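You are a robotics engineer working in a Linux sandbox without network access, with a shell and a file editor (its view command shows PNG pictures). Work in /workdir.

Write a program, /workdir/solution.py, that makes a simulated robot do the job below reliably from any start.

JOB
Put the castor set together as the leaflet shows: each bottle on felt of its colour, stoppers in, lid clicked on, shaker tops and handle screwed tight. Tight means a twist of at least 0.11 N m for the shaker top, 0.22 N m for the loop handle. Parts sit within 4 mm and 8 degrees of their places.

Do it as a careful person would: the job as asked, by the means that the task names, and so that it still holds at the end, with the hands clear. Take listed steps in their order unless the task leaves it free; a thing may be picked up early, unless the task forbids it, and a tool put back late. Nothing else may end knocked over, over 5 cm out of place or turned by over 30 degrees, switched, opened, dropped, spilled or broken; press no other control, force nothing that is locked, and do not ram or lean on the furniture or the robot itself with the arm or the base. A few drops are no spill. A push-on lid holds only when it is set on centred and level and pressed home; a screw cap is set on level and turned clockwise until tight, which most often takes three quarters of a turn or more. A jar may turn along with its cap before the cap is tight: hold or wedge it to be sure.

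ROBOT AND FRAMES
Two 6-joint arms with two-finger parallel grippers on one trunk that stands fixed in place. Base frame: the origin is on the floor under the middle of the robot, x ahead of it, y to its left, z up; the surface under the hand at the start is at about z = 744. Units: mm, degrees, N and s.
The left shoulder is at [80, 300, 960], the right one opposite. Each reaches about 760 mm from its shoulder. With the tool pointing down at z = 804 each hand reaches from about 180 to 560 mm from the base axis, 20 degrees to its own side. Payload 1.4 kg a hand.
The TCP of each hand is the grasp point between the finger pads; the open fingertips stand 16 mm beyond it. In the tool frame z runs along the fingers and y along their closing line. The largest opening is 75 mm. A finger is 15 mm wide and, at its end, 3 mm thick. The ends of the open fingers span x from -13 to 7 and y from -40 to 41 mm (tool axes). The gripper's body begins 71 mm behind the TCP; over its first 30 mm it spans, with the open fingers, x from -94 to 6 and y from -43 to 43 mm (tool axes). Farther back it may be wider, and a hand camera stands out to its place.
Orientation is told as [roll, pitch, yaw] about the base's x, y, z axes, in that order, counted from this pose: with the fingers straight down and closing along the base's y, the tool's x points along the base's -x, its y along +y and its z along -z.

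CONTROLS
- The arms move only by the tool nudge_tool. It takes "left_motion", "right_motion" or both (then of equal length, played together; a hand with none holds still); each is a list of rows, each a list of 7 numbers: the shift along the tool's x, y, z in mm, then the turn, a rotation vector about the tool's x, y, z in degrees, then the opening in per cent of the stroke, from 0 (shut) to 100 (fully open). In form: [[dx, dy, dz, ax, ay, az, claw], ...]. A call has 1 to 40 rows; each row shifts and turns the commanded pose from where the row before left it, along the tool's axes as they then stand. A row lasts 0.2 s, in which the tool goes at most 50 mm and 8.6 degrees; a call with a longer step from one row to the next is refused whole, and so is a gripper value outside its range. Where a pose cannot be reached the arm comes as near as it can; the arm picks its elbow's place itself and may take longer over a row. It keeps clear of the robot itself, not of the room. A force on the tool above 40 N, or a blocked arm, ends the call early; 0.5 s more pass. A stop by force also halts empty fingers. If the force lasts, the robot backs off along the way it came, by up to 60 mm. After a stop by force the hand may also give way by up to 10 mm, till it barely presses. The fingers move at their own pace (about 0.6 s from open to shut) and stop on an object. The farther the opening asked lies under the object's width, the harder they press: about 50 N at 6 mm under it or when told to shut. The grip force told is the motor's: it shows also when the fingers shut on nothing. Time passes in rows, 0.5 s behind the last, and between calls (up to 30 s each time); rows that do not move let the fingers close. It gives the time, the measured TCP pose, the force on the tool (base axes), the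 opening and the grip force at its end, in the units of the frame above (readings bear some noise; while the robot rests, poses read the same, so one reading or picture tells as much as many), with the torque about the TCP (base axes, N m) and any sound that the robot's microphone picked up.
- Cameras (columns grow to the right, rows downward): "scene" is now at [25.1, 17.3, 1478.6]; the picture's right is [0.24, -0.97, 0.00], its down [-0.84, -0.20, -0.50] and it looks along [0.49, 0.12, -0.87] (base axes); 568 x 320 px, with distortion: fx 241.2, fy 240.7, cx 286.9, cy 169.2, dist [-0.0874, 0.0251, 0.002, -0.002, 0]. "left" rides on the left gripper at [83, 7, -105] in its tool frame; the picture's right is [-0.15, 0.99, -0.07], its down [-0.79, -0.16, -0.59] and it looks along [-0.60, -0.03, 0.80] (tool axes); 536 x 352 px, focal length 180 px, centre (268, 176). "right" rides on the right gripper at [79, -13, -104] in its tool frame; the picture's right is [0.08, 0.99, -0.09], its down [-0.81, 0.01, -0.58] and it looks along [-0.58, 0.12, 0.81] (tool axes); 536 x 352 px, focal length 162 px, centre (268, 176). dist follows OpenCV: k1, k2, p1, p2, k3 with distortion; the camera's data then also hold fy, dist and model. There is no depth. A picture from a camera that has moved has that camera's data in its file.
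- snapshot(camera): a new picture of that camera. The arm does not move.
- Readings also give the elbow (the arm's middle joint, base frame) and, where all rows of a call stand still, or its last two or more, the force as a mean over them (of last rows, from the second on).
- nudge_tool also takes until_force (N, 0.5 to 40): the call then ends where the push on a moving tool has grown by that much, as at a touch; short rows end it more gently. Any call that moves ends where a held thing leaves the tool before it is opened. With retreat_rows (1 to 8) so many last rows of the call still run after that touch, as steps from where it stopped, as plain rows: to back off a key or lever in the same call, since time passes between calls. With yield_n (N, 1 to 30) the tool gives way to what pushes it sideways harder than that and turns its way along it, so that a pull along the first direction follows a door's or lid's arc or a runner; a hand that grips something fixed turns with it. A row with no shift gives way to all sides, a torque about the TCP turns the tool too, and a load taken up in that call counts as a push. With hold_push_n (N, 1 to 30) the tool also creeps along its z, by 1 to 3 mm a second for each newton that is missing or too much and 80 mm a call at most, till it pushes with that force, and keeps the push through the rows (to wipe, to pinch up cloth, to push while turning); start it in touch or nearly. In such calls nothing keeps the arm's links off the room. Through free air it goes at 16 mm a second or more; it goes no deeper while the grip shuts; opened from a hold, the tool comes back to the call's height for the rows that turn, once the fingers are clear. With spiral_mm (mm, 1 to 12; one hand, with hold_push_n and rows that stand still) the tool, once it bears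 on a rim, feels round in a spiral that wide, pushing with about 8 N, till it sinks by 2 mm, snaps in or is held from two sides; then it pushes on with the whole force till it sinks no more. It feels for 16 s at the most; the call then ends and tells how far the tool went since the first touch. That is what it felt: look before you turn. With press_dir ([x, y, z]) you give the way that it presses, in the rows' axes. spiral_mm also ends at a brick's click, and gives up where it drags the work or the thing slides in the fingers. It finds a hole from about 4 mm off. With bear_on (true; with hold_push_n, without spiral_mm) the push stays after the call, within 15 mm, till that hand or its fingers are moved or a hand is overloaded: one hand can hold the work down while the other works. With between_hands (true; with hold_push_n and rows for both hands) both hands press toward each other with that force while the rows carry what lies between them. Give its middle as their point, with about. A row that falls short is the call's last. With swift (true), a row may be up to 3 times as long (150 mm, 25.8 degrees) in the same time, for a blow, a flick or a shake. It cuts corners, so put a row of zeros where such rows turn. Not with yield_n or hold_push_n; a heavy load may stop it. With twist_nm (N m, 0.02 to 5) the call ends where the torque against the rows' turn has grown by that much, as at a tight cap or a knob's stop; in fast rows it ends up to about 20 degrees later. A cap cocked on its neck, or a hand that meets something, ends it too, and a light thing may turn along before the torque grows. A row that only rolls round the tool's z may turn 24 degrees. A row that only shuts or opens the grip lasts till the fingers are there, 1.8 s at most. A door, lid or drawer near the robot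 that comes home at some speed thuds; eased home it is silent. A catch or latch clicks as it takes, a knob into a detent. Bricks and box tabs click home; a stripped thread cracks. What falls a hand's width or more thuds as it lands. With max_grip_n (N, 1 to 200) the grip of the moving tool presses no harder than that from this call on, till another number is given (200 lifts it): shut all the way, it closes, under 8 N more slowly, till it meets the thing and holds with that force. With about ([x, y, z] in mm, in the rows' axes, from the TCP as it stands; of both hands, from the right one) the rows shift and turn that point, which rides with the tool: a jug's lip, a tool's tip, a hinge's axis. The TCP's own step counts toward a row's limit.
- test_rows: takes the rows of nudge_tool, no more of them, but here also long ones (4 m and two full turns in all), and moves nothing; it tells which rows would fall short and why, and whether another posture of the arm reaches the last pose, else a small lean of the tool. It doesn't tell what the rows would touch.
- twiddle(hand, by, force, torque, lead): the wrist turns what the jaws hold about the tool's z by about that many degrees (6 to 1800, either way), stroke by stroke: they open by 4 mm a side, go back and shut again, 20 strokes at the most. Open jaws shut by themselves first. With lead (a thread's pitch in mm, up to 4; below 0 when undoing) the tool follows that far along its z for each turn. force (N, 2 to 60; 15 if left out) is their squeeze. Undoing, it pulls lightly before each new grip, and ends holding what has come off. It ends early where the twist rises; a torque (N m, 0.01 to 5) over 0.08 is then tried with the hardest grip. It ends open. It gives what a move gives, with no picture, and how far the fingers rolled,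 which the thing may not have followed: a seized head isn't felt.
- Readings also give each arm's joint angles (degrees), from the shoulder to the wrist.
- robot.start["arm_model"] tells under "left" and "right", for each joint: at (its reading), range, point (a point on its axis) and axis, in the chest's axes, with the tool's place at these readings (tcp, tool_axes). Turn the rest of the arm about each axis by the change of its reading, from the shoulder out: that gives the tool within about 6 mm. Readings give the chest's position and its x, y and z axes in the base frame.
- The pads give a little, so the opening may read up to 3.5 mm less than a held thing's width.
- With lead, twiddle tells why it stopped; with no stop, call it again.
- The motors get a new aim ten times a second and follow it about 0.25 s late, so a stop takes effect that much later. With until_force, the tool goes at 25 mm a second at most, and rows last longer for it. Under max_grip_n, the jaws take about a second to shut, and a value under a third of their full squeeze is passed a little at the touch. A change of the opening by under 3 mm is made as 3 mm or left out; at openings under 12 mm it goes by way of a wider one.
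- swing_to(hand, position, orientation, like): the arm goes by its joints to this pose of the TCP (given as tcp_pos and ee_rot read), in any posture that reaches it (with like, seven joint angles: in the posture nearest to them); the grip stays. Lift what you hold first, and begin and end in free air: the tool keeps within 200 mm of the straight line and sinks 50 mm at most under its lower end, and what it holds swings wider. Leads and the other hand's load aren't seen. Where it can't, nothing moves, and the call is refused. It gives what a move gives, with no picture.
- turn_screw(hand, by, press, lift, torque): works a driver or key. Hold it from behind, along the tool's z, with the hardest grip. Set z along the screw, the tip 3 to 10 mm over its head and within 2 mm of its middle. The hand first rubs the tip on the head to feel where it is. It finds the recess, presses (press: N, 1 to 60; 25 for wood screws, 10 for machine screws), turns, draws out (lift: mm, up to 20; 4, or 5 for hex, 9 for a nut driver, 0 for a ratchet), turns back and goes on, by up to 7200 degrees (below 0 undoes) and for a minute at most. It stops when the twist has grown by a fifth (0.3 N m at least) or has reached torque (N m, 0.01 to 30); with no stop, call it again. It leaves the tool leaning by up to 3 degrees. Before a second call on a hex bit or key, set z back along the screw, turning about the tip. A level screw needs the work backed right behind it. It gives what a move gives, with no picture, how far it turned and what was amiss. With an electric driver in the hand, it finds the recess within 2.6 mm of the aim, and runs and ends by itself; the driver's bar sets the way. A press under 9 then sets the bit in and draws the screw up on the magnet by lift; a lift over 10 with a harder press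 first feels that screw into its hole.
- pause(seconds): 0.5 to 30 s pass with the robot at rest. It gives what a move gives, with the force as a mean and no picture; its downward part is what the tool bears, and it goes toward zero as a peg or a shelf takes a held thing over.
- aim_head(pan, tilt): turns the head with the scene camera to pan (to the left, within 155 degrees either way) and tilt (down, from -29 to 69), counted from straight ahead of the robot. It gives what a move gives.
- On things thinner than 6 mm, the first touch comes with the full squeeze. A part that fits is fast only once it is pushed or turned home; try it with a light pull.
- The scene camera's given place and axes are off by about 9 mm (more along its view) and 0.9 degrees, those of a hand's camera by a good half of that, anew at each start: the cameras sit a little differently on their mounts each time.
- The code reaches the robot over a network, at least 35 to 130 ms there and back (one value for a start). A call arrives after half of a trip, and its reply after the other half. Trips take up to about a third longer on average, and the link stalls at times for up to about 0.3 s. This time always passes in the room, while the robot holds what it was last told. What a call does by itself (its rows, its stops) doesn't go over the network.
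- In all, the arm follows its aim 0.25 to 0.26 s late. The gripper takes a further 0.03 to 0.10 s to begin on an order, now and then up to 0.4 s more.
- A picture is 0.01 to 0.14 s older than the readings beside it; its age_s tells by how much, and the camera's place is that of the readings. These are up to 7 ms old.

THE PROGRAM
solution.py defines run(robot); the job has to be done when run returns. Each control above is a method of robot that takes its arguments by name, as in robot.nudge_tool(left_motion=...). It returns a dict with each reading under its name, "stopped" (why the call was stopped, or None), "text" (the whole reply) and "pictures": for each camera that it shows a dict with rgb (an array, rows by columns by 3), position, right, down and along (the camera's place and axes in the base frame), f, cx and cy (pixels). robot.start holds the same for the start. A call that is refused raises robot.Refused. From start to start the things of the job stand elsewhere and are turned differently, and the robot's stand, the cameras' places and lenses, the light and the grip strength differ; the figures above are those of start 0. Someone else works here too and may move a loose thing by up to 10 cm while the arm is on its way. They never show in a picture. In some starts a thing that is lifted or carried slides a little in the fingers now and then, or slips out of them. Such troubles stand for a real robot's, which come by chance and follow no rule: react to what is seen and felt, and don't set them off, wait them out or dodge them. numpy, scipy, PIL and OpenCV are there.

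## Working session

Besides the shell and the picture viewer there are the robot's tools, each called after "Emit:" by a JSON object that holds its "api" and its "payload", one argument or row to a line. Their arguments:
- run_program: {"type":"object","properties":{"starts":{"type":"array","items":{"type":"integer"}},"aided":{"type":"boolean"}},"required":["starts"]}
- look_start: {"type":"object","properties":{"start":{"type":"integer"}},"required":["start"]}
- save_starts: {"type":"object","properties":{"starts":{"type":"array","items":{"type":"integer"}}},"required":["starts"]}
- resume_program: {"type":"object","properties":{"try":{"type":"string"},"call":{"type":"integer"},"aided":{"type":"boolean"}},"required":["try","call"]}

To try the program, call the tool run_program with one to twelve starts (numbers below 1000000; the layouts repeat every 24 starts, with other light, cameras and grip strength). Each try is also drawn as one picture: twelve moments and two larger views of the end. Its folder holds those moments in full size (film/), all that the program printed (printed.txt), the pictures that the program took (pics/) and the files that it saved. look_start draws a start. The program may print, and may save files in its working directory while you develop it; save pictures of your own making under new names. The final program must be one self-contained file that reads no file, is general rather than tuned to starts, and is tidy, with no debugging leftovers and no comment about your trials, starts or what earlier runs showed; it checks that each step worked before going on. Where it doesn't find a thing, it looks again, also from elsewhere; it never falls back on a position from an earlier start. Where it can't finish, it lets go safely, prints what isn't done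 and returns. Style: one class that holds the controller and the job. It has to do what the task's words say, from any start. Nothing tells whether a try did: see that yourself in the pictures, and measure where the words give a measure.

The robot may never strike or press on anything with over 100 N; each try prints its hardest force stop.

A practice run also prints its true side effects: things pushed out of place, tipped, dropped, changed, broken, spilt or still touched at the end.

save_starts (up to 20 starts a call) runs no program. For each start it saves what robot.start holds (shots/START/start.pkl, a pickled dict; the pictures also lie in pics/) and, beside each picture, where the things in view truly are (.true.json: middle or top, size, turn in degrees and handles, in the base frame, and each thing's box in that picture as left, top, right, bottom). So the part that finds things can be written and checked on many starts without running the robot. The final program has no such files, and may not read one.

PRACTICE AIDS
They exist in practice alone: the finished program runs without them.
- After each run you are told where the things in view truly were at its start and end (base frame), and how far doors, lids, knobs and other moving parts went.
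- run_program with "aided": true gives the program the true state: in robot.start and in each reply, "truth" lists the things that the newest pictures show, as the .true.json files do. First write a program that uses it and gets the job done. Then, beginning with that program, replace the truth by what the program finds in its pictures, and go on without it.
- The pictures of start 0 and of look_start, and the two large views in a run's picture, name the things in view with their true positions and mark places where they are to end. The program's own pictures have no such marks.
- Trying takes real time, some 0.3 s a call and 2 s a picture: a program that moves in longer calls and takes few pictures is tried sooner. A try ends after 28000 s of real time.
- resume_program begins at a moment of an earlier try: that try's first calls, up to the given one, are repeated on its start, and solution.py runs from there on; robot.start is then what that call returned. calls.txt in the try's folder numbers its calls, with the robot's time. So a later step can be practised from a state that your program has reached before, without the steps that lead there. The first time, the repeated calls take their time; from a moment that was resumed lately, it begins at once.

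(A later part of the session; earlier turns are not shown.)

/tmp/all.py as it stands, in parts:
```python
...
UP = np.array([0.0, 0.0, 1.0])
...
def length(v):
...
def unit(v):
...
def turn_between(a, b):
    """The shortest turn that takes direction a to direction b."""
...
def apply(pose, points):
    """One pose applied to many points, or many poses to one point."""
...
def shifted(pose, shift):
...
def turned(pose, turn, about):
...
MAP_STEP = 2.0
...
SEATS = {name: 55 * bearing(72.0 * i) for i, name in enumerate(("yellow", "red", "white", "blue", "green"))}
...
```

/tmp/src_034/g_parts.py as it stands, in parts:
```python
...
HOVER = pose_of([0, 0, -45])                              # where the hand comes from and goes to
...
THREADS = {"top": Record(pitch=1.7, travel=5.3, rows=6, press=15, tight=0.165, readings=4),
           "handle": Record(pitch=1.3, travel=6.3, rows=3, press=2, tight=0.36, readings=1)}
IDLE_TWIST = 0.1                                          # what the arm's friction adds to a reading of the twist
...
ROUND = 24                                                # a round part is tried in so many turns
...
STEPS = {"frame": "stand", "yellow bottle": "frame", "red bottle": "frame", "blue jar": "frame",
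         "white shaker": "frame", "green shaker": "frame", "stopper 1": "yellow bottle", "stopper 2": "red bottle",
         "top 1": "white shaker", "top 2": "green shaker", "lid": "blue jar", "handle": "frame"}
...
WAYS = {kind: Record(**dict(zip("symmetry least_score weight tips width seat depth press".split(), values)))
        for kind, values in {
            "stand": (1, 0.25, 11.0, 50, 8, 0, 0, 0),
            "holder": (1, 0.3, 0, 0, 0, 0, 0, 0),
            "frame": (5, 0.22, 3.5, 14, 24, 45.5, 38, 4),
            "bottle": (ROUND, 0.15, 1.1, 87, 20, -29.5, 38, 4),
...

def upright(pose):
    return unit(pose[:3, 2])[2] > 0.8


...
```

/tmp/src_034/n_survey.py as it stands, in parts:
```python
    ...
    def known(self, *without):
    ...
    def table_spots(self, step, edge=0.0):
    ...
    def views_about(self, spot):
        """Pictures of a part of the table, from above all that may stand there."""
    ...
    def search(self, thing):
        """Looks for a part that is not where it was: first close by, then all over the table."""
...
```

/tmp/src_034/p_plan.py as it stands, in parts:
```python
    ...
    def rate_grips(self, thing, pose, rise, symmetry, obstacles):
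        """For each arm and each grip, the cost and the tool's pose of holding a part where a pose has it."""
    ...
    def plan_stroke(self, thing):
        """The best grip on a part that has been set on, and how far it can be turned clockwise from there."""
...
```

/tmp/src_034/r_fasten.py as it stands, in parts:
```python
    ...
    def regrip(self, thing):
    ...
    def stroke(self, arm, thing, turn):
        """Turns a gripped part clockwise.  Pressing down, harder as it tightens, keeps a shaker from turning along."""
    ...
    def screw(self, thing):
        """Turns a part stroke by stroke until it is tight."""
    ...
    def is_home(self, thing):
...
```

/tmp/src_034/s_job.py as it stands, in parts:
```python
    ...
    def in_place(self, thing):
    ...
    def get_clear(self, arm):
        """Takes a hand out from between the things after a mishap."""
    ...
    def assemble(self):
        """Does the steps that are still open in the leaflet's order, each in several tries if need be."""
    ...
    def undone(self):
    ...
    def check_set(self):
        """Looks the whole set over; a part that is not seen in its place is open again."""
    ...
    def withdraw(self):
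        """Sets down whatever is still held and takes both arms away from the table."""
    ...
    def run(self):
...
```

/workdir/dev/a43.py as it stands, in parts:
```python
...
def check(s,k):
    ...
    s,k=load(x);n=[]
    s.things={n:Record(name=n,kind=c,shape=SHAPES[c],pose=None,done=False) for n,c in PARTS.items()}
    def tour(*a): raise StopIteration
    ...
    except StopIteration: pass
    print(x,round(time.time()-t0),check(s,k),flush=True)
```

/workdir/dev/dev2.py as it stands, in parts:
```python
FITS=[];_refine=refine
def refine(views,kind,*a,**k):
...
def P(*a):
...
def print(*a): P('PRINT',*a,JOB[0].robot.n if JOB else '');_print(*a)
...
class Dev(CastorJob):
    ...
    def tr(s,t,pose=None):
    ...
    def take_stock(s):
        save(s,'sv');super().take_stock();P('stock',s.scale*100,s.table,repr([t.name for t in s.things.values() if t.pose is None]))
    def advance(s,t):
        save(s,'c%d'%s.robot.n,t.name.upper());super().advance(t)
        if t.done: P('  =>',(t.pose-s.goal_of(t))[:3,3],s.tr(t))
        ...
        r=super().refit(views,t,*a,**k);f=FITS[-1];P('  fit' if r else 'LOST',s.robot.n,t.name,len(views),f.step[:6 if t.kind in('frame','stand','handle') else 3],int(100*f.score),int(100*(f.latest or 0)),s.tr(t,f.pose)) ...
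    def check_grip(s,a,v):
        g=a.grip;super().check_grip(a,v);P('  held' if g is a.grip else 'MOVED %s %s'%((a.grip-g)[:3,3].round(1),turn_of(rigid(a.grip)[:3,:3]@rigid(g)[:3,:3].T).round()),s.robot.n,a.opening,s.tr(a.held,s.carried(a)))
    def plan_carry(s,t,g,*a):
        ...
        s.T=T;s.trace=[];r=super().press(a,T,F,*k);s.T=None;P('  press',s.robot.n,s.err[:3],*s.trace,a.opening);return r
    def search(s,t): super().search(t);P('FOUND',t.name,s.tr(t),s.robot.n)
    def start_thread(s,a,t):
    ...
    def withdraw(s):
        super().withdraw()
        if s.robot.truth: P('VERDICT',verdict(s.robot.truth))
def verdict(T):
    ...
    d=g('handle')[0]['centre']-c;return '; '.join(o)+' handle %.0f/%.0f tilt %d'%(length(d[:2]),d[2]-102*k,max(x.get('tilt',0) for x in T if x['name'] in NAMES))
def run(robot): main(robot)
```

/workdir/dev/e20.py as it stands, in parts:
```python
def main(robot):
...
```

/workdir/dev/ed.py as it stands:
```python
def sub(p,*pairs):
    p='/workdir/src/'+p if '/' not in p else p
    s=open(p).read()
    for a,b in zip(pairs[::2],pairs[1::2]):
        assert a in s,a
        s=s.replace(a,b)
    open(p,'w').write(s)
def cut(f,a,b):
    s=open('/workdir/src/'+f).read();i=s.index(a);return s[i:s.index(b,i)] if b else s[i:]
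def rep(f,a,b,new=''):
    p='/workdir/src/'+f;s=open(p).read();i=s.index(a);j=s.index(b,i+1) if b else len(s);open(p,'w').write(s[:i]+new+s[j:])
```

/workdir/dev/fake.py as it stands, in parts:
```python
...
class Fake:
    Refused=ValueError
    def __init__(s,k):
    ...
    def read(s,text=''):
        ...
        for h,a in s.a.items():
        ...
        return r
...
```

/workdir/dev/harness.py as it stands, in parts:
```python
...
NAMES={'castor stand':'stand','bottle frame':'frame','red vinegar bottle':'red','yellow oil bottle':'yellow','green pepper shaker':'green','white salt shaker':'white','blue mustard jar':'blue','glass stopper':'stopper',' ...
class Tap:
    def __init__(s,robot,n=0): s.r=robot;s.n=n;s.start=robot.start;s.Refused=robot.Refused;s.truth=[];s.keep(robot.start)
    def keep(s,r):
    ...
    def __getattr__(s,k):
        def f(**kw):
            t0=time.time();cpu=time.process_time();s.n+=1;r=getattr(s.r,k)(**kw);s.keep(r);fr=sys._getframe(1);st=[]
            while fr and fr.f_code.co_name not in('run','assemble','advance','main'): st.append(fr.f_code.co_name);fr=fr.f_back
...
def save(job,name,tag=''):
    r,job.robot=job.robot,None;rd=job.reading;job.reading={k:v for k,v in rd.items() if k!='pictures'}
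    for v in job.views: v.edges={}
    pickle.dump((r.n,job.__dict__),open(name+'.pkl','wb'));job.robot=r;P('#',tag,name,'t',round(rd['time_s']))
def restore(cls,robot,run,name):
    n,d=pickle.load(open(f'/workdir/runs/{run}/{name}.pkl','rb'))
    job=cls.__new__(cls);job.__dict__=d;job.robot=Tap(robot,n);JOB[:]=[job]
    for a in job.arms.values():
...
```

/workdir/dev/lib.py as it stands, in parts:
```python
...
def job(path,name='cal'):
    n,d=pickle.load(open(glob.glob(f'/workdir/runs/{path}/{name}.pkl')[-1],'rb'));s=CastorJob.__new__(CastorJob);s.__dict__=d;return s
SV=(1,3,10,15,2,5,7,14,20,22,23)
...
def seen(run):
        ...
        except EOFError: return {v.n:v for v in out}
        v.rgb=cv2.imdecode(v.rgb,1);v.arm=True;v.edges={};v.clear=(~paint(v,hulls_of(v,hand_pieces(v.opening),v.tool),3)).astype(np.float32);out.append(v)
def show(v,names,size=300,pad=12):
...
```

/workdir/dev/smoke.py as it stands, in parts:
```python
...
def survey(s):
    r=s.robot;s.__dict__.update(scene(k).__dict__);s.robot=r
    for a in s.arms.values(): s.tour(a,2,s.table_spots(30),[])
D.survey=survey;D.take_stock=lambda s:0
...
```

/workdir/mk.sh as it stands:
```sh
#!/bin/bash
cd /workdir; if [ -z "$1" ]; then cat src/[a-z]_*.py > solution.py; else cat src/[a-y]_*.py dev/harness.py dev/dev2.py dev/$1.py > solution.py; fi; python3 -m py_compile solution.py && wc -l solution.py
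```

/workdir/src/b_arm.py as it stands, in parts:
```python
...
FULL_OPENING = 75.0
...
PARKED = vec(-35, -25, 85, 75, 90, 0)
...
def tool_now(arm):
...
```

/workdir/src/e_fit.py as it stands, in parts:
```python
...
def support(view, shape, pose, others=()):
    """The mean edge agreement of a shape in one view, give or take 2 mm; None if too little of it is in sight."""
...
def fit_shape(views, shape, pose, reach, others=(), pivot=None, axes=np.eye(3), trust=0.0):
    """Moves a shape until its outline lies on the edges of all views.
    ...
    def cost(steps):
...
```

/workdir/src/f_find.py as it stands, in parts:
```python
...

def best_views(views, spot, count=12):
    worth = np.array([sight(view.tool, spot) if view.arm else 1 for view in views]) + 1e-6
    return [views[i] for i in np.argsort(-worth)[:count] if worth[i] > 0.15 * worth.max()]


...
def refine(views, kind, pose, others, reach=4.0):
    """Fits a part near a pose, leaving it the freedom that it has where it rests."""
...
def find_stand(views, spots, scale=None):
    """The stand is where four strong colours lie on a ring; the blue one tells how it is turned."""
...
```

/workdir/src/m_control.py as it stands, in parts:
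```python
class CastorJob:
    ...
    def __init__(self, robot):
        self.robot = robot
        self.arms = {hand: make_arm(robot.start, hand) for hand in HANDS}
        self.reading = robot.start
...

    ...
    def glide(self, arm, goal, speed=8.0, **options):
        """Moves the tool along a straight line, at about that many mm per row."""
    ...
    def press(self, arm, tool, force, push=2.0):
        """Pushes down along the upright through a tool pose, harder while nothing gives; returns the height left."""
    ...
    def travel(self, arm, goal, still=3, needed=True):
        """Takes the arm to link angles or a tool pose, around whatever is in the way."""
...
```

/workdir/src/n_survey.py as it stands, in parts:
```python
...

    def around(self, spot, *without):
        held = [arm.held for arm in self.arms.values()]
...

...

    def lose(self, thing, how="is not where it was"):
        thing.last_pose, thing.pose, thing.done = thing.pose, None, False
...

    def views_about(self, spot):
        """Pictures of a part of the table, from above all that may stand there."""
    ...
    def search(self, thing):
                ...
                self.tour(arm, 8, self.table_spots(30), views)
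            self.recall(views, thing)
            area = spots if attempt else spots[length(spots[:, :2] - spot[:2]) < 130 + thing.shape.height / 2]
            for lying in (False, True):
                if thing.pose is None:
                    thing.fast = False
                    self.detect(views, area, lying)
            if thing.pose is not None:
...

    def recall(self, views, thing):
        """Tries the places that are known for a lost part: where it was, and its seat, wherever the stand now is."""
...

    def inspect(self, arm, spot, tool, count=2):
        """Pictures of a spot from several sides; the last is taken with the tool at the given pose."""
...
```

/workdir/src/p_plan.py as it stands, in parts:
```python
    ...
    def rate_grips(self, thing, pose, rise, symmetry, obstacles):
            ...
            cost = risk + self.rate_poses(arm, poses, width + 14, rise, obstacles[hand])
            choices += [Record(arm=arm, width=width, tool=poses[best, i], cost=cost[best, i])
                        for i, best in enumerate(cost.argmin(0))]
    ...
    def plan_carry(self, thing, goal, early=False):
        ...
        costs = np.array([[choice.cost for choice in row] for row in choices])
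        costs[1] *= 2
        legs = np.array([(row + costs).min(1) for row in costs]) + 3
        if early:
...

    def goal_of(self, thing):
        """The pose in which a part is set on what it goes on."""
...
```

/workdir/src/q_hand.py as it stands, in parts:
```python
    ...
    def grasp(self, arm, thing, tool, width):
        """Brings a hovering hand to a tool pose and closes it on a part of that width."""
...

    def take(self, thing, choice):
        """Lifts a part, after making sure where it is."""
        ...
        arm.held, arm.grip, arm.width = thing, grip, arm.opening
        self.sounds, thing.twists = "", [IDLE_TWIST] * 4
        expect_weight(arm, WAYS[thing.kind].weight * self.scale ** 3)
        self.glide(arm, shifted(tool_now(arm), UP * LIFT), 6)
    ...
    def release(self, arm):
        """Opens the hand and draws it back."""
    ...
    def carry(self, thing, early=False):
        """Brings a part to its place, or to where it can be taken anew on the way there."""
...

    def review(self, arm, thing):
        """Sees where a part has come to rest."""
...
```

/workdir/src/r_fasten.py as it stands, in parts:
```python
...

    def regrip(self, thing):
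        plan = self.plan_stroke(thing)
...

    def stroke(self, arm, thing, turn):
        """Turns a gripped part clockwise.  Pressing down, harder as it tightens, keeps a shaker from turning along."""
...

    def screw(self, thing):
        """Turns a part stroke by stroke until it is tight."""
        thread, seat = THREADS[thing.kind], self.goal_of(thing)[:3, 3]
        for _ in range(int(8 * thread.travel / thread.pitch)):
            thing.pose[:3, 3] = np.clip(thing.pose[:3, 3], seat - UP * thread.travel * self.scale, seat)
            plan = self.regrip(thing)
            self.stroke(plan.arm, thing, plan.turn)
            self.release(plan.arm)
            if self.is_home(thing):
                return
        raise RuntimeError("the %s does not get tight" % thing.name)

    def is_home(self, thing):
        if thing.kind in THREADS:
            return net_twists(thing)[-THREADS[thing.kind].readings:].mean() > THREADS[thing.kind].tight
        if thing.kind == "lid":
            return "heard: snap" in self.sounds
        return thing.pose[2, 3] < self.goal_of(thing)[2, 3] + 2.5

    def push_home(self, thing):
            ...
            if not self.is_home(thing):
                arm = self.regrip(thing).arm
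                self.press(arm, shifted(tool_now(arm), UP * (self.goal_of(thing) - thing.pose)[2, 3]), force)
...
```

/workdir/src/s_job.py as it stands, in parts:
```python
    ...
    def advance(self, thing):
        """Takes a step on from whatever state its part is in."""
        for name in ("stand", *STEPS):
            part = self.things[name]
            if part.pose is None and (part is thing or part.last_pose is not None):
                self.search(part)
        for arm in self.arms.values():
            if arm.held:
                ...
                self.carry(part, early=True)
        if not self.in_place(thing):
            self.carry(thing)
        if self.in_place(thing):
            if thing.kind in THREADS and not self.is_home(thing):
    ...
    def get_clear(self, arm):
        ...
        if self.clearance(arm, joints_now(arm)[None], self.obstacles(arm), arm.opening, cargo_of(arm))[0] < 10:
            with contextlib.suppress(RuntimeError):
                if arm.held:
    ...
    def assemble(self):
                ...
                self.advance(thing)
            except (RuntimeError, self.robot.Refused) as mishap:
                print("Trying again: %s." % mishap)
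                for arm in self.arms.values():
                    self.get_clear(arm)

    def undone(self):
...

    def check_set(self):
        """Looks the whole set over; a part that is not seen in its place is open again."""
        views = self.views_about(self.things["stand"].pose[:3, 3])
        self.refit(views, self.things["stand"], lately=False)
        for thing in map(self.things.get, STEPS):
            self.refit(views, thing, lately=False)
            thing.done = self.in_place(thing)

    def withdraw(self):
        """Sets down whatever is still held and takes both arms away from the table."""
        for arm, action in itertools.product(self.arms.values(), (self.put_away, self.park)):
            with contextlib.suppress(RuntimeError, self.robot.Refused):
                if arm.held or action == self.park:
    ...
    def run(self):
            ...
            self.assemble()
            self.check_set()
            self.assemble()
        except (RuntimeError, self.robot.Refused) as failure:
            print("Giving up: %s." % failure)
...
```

```bash
cd /workdir/dev && export OPENBLAS_NUM_THREADS=1 && python3 - <<'E'
from ed import *
sub('f_find.py','''def best_views(views, spot, count=12):
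''','''def best_views(views, spot, count=12):
    if not views:
        raise RuntimeError("no picture could be taken")
''')
sub('g_parts.py','''def upright(pose):
    return unit(pose[:3, 2])[2] > 0.8
''','''def lean_of(pose):
    return np.degrees(np.arctan2(length(pose[:2, 2]), pose[2, 2]))


def upright(pose):
    return lean_of(pose) < 35
''')
sub('n_survey.py','''    def around(self''','''    def lost(self):
        return [thing for thing in self.things.values() if thing.pose is None and thing.last_pose is not None]

    def around(self''')
rep('n_survey.py','    def lose(','    def views_about','''    def forget(self, thing):
        thing.last_pose, thing.pose, thing.done = thing.pose, None, False

    def lose(self, thing, how="is not where it was"):
        self.forget(thing)
        raise RuntimeError("the %s %s" % (thing.name, how))

''')
sub('n_survey.py','''            self.recall(views, thing)
''','''            self.follow_stand(views)
            if thing is not stand:
                self.recall(views, thing)
''','''                    thing.fast = False
''','')
rep('n_survey.py','    def recall(','    def inspect','''    def follow_stand(self, views):
        """Finds the stand again if it has been moved; what is set on it has gone along."""
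        stand = self.things["stand"]
        before = stand.last_pose if stand.pose is None else stand.pose
        fit = refine(views, "stand", before, self.around(before[:3, 3], stand), 12)
        if fit.score < 1.2 * WAYS["stand"].least_score:
            fit = max(fit, find_stand(views, self.table_spots(MAP_STEP), self.scale), key=lambda fit: fit.score)
        if fit.score > WAYS["stand"].least_score and (stand.pose is None or length((fit.pose - before)[:2, 3]) > 3):
            stand.pose = before
            change = shifted(fit.pose, UP * (before - fit.pose)[2, 3]) @ inverse(before)
            for part in [stand] + [part for part in self.known() if part.done]:
                part.pose = change @ part.pose

    def recall(self, views, thing):
        """Tries the places that are known for a lost part: where it was, in its seat, and leaning in its ring."""
        goal, ring = self.goal_of(thing), self.ring_of(thing)
        fits = [refine(views, thing.kind, pose, self.around(pose[:3, 3]), 10)
                for pose in (goal, thing.last_pose) if pose is not None]
        if ring is not None:
            fit = fit_shape(best_views(views, ring), thing.shape, goal, [2, 2, 4, 14, 14], self.around(ring), ring)
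            fits += [fit] * bool(lean_of(fit.pose) > 7)
        best = max(fits, key=lambda fit: fit.score)
        if best.score > WAYS[thing.kind].least_score * (0.7 if thing.fast else 0.95):
            thing.pose = best.pose

    def refit(self, views, thing, lately=True):
        """Fits a part anew.  Returns False, and leaves its pose, unless the views, and the last of them, show it there."""
        others = self.around(thing.pose[:3, 3], thing)
        fit = refine(views, thing.kind, thing.pose, others, 8)
        fit.latest = support(views[-1], thing.shape, fit.pose, others) if lately else None
        there = (min(fit.score, fit.latest or 1) > 0.7 * WAYS[thing.kind].least_score
                 and length((fit.pose - thing.pose)[:2, 3]) < 6)
        if there:
            thing.pose = fit.pose
        return there

''')
sub('p_plan.py','''            choices += [Record(arm=arm, width=width, tool=poses[best, i], cost=cost[best, i])''','''            choices += [Record(arm=arm, width=width, risk=risk, tool=poses[best, i], cost=cost[best, i])''',
'''        costs[1] *= 2
''','''        costs[1] = 2 * costs[1] + [6 * choice.risk for choice in choices[1]]
        costs[0] += self.random.uniform(0, 2 * max(thing.tries - 2, 0), costs.shape[1])   # late tries vary the grip
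''','''    def goal_of(self, thing):''','''    def ring_of(self, thing):
        """The middle of the ring that holds a bottle, or the bottle of a cap; None for other parts."""
        for name in (thing.name, STEPS[thing.name]):
            if name.split()[0] in SEATS:
                return apply(self.goal_of(self.things[name]), UP * 33)
        return None

    def goal_of(self, thing):''')
sub('q_hand.py','''        self.sounds, thing.twists = "", [IDLE_TWIST] * 4
''','''        self.sounds, thing.twists, thing.fast = "", [IDLE_TWIST] * 4, False
''','''    def review(self''','''    def straighten(self, thing):
        """Rights a bottle that leans in its ring; it is taken by its topmost part."""
        obstacles = {hand: self.obstacles(arm, thing, self.things[STEPS[thing.name]]) for hand, arm in self.arms.items()}
        choice = min(self.rate_grips(thing, thing.pose, 0, ROUND, obstacles), key=lambda choice: choice.cost)
        if choice.cost == np.inf:
            raise RuntimeError("no grip rights the %s" % thing.name)
        arm = self.seize(thing, choice)
        change = turned(np.eye(4), turn_between(unit(thing.pose[:3, 2]), UP), self.ring_of(thing))
        self.glide(arm, change @ tool_now(arm), 4, free=False)
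        self.release(arm)
        thing.pose = change @ thing.pose
        self.review(arm, thing)

    def review(self''','''    def take(self''','''    def seize(self, thing, choice):
        """Grips a part where it is known to be; returns the arm."""
        choice.arm.claw = min(choice.width + 15, FULL_OPENING)
        self.travel(choice.arm, choice.tool @ HOVER)
        self.grasp(choice.arm, thing, choice.tool, choice.width)
        return choice.arm

    def take(self''')
rep('r_fasten.py','    def regrip','    def stroke','''    def rethread(self, arm, thing):
        """Lifts a gripped top that has slid down past its thread, and sets it on again."""
        tool = tool_now(arm)
        self.glide(arm, shifted(tool, UP * 9), 3, free=False)
        thing.pose[2, 3] += self.press(arm, tool, WAYS[thing.kind].press)

''')
rep('r_fasten.py','    def screw','    def is_home','''    def screw(self, thing):
        """Turns a part stroke by stroke until it is tight, or until it has had more turns than its thread holds."""
        thread, seat = THREADS[thing.kind], self.goal_of(thing)[:3, 3]
        left = 1.4 * 360 * thread.travel / thread.pitch
        while left > 0 and not self.is_home(thing):
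            thing.pose[:3, 3] = np.clip(thing.pose[:3, 3], seat - UP * thread.travel * self.scale, seat)
            plan = self.plan_stroke(thing)
            arm = self.seize(thing, plan)
            self.stroke(arm, thing, plan.turn)
            left -= plan.turn
            if left <= 0 and thing.kind == "top" and not self.is_home(thing):
                self.rethread(arm, thing)
            self.release(arm)
        if not self.is_home(thing):
            thing.tries += 2
            raise RuntimeError("the %s does not get tight" % thing.name)

''')
sub('r_fasten.py','arm = self.regrip(thing).arm','arm = self.seize(thing, self.plan_stroke(thing))')
sub('s_job.py','''        for name in ("stand", *STEPS):
            part = self.things[name]
            if part.pose is None and (part is thing or part.last_pose is not None):
                self.search(part)
''','''        for part in (self.things["stand"], thing):
            if part.pose is None:
                self.search(part)
''','''        if not self.in_place(thing):
            self.carry(thing)
''','''        if upright(thing.pose) and lean_of(thing.pose) > 7 and self.ring_of(thing) is not None:
            self.straighten(thing)
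        if not self.in_place(thing):
            self.carry(thing)
''','''            except (RuntimeError, self.robot.Refused) as mishap:
                print("Trying again: %s." % mishap)
                for arm in self.arms.values():
                    self.get_clear(arm)
''','''            except self.mishaps as mishap:
                print("Trying again: %s." % mishap)
                for arm in self.arms.values():
                    self.get_clear(arm)
                if thing.pose is not None and all(arm.held is not thing for arm in self.arms.values()):
                    self.forget(thing)
''','contextlib.suppress(RuntimeError):','contextlib.suppress(*self.mishaps):','contextlib.suppress(RuntimeError, self.robot.Refused)','contextlib.suppress(*self.mishaps)','except (RuntimeError, self.robot.Refused) as failure','except self.mishaps as failure')
rep('s_job.py','    def check_set','    def withdraw','''    def check_set(self):
        """Looks the whole set over; a topmost part that is not seen in its place is open again."""
        views = self.views_about(self.things["stand"].pose[:3, 3])
        self.follow_stand(views)
        for thing in self.known():
            if thing.done and thing.name not in STEPS.values():
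                if not (self.refit(views, thing, False) and self.in_place(thing)):
                    self.forget(thing)

''')
sub('s_job.py','''            self.check_set()
            self.assemble()
''','''            if not self.undone():
                self.check_set()
                self.assemble()
''')
sub('m_control.py','''        self.arms = {hand''','''        self.mishaps = (RuntimeError, ValueError, robot.Refused)
        self.arms = {hand''')
E
grep -n "\.pose" ../src/p_plan.py | grep -n goal -A3 | head; grep -n "goal_of" ../src/*.py | cut -c1-140
```

```text
2:47:        way, stops = WAYS[thing.kind], [thing.pose, goal]
3-50:        choices = [self.rate_grips(thing, thing.pose, LIFT, way.symmetry, now),
4-75:            thing, thing.pose, LIFT, WAYS[thing.kind].symmetry,
5-90:        frame = pose_of(thing.pose[:3, 3], rotation(UP * heading(thing.pose[:3, 0])))
6:113:        base = base.pose if base.done or base.name not in STEPS else self.goal_of(base)
7-114:        yaw = heading(self.things["stand"].pose[:3, 0])   # the felts tell which of the frame's like rings is meant
../src/n_survey.py:207:        goal, ring = self.goal_of(thing), self.ring_of(thing)
../src/p_plan.py:70:        return [apply(self.goal_of(self.things[name]), SHAPES["bottle"].skin) for name in STEPS if name.split()[0] in SE
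../src/p_plan.py:107:                return apply(self.goal_of(self.things[name]), UP * 33)
../src/p_plan.py:110:    def goal_of(self, thing):
../src/p_plan.py:113:        base = base.pose if base.done or base.name not in STEPS else self.goal_of(base)
../src/q_hand.py:104:            goal = self.goal_of(thing)
../src/q_hand.py:111:                base.pose[:3, 3] = (base.pose + self.goal_of(base))[:3, 3] / 2
../src/q_hand.py:112:            if self.insert(arm, self.tool_for(arm, self.goal_of(thing), planned), offsets):
../src/q_hand.py:114:                thing.pose = pose_of(self.goal_of(thing)[:3, 3], plumb(thing.pose)[:3, :3])
../src/q_hand.py:131:        goal = self.goal_of(thing)
../src/r_fasten.py:48:        thread, seat = THREADS[thing.kind], self.goal_of(thing)[:3, 3]
../src/r_fasten.py:68:        return thing.pose[2, 3] < self.goal_of(thing)[2, 3] + 2.5
../src/r_fasten.py:74:                self.press(arm, shifted(tool_now(arm), UP * (self.goal_of(thing) - thing.pose)[2, 3]), force)
../src/s_job.py:4:        off = (thing.pose - self.goal_of(thing))[:3, 3]
```

```bash
cd /workdir/dev && export OPENBLAS_NUM_THREADS=1 && python3 - <<'E'
from ed import *
sub('s_job.py','''        for part in (self.things["stand"], thing):
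            if part.pose is None:
                self.search(part)
''','''        for part in [self.things["stand"], thing] + [part for part in self.lost() if not part.tries]:
            if part.pose is None:
                part.tries = max(part.tries, 1)
                self.search(part)
''')
sub('./dev2.py','def check_grip(s,a,v):','def check_grip(s,a,v,*k):','super().check_grip(a,v);','super().check_grip(a,v,*k);',
'''    def search(s,t)''','''    def straighten(s,t): P('STRAIGHTEN',t.name,lean_of(t.pose),s.tr(t));super().straighten(t)
    def rethread(s,a,t): P('RETHREAD',s.tr(t));super().rethread(a,t);P('RETHREAD',s.tr(t))
    def find_route(s,a,g,m,c):
        r=super().find_route(a,g,m,c)
        if m: P(' route',s.robot.n,c,r is not None)
        return r
    def search(s,t)''',
'''        super().withdraw()
''','''        super().withdraw();import resource;P('END',s.robot.n,'t',s.reading['time_s'],'MB',resource.getrusage(0).ru_maxrss//1024,'cpu',time.process_time())
''')
sub('./harness.py','''    r,job.robot=job.robot,None;''','''    r,job.robot=job.robot,None;mh,job.mishaps=job.mishaps,None;''',';job.robot=r;',';job.robot=r;job.mishaps=mh;',
'job.robot=Tap(robot,n);','job.robot=Tap(robot,n);job.mishaps=(RuntimeError,ValueError,robot.Refused);',
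'''            t0=time.time();cpu''','''            if s.n-s.n0>CAP[0]: P('CAP',verdict(s.truth) if s.truth else '');raise Cap
            t0=time.time();cpu''','s.r=robot;s.n=n;','s.r=robot;s.n=s.n0=n;','class Tap:','CAP=[1800]\nclass Cap(BaseException): pass\nclass Tap:')
sub('./dev2.py','def run(robot): main(robot)','''def run(robot):
    try: main(robot)
    except Cap: pass''')
sub('./lib.py',').astype(np.float32);out.append(v)',').astype(np.uint8);out.append(v)','s.__dict__=d;return s','s.__dict__=d;s.mishaps=(RuntimeError,);return s')
sub('./fake.py','Refused=ValueError','Refused=KeyError')
sub('./smoke.py','s.robot=r\n','s.robot=r;s.mishaps=(RuntimeError,)\n')
sub('./a43.py','pose=None,done','pose=None,last_pose=None,done','check(s,k),flush','check(s,k),__import__("resource").getrusage(0).ru_maxrss//1024,flush')
E
cat > b1.py <<'E'
from lib import *
for run,c,h in(('034_start21','c168','right'),('034_start5','c221','left')):
    s=job(run,c);a=s.arms[h];t=a.held
    for e in((0,1),(24,.7),(24,.7),(24,.3),(24,.3)):
        t0=time.time();r=s.find_route(a,PARKED,*e);print(e,None if r is None else len(r),round(time.time()-t0,1))
E
python3 b1.py; python3 a43.py 033_start4 033_start16 & python3 smoke.py 21 0.15; wait; grep -v '^  ' /tmp/sm/log.txt | tail -30 | cut -c1-100
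```

```text
(0, 1) None 0.5
(24, 0.7) 3 1.6
(24, 0.7) 4 0.6
(24, 0.3) 3 0.8
(24, 0.3) 3 0.8
(0, 1) 3 0.4
(24, 0.7) 3 0.4
(24, 0.7) 3 0.6
(24, 0.3) 3 0.5
(24, 0.3) 3 0.2
033_start4 70 [] 408
Trying again: the frame is not where it was.
Trying again: the yellow bottle is not where it was.
Trying again: the green shaker is not where it was.
Trying again: the green shaker is not where it was.
Trying again: the frame is not where it was.
Trying again: the handle is not where it was.
The castor set is assembled.
real 117.36468386650085 sim 1428.7000000001358 calls 683
033_start16 59 [] 409
 plan right 10 10 23.7 cost 3.5 4.0
# STOPPER 2 c286 t 571
 plan right 20 20 23.7 cost 3.5 4.0
# TOP 1 c318 t 634
 plan right 10 10 33.4 cost 5.5 4.5
# TOP 2 c393 t 788
 plan right 10 10 33.4 cost 5.5 4.5
LOST 412 green shaker 3 [0. 0. 0.] 50 1 
PRINT Trying again: the green shaker is not where it was. 412
# GREEN SHAKER c412 t 835
FOUND green shaker  422
# TOP 2 c431 t 873
 plan right 10 10 33.4 cost 5.4 4.5
# LID c487 t 990
 plan left 30 30 41.0 cost 5.8 4.7
# HANDLE c533 t 1092
 plan right -36 56 23.7 cost 7.1 5.2
LOST 553 frame 3 [0. 0. 0. 0. 0. 0.] 50 1 
PRINT Trying again: the frame is not where it was. 553
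# FRAME c553 t 1149
FOUND frame  563
# HANDLE c572 t 1193
 plan right -31 60 23.7 cost 6.6 5.5
LOOSE -4 
LOST 609 handle 2 [0. 0. 0. 0. 0. 0.] 50 1 
PRINT Trying again: the handle is not where it was. 609
# HANDLE c609 t 1280
FOUND handle  620
END 683 t 1428.7 MB 169 cpu 113.1
PRINT The castor set is assembled. 683
```

```bash
cd /workdir/dev && export OPENBLAS_NUM_THREADS=1 && python3 - <<'E'
from ed import *
sub('./harness.py','FITS=[];','''import fcntl,ctypes
@contextlib.contextmanager
def LOCK():
    with open('/tmp/castor%d.lock'%(os.getpid()%2),'w') as f:
        fcntl.flock(f,fcntl.LOCK_EX);yield;ctypes.CDLL('libc.so.6').malloc_trim(0)
_calibrate=calibrate
def calibrate(*a):
    with LOCK(): return _calibrate(*a)
FITS=[];''')
sub('./dev2.py',"save(s,'sv');super().take_stock();P(","save(s,'sv')\n        with LOCK(): super().take_stock()\n        P(")
E
cd .. && ./mk.sh full && (nohup sh -c 'for i in $(seq 240); do echo $(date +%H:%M) $(free -m | sed -n 2p) $(pgrep -c python); sleep 30; done' > /tmp/mem.txt 2>&1 &)
```

```text
2133 solution.py
Traceback (most recent call last):
  File "<stdin>", line 2, in <module>
  File "/workdir/dev/ed.py", line 5, in sub
    assert a in s,a
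           ^^^^^^
AssertionError: FITS=[];
```

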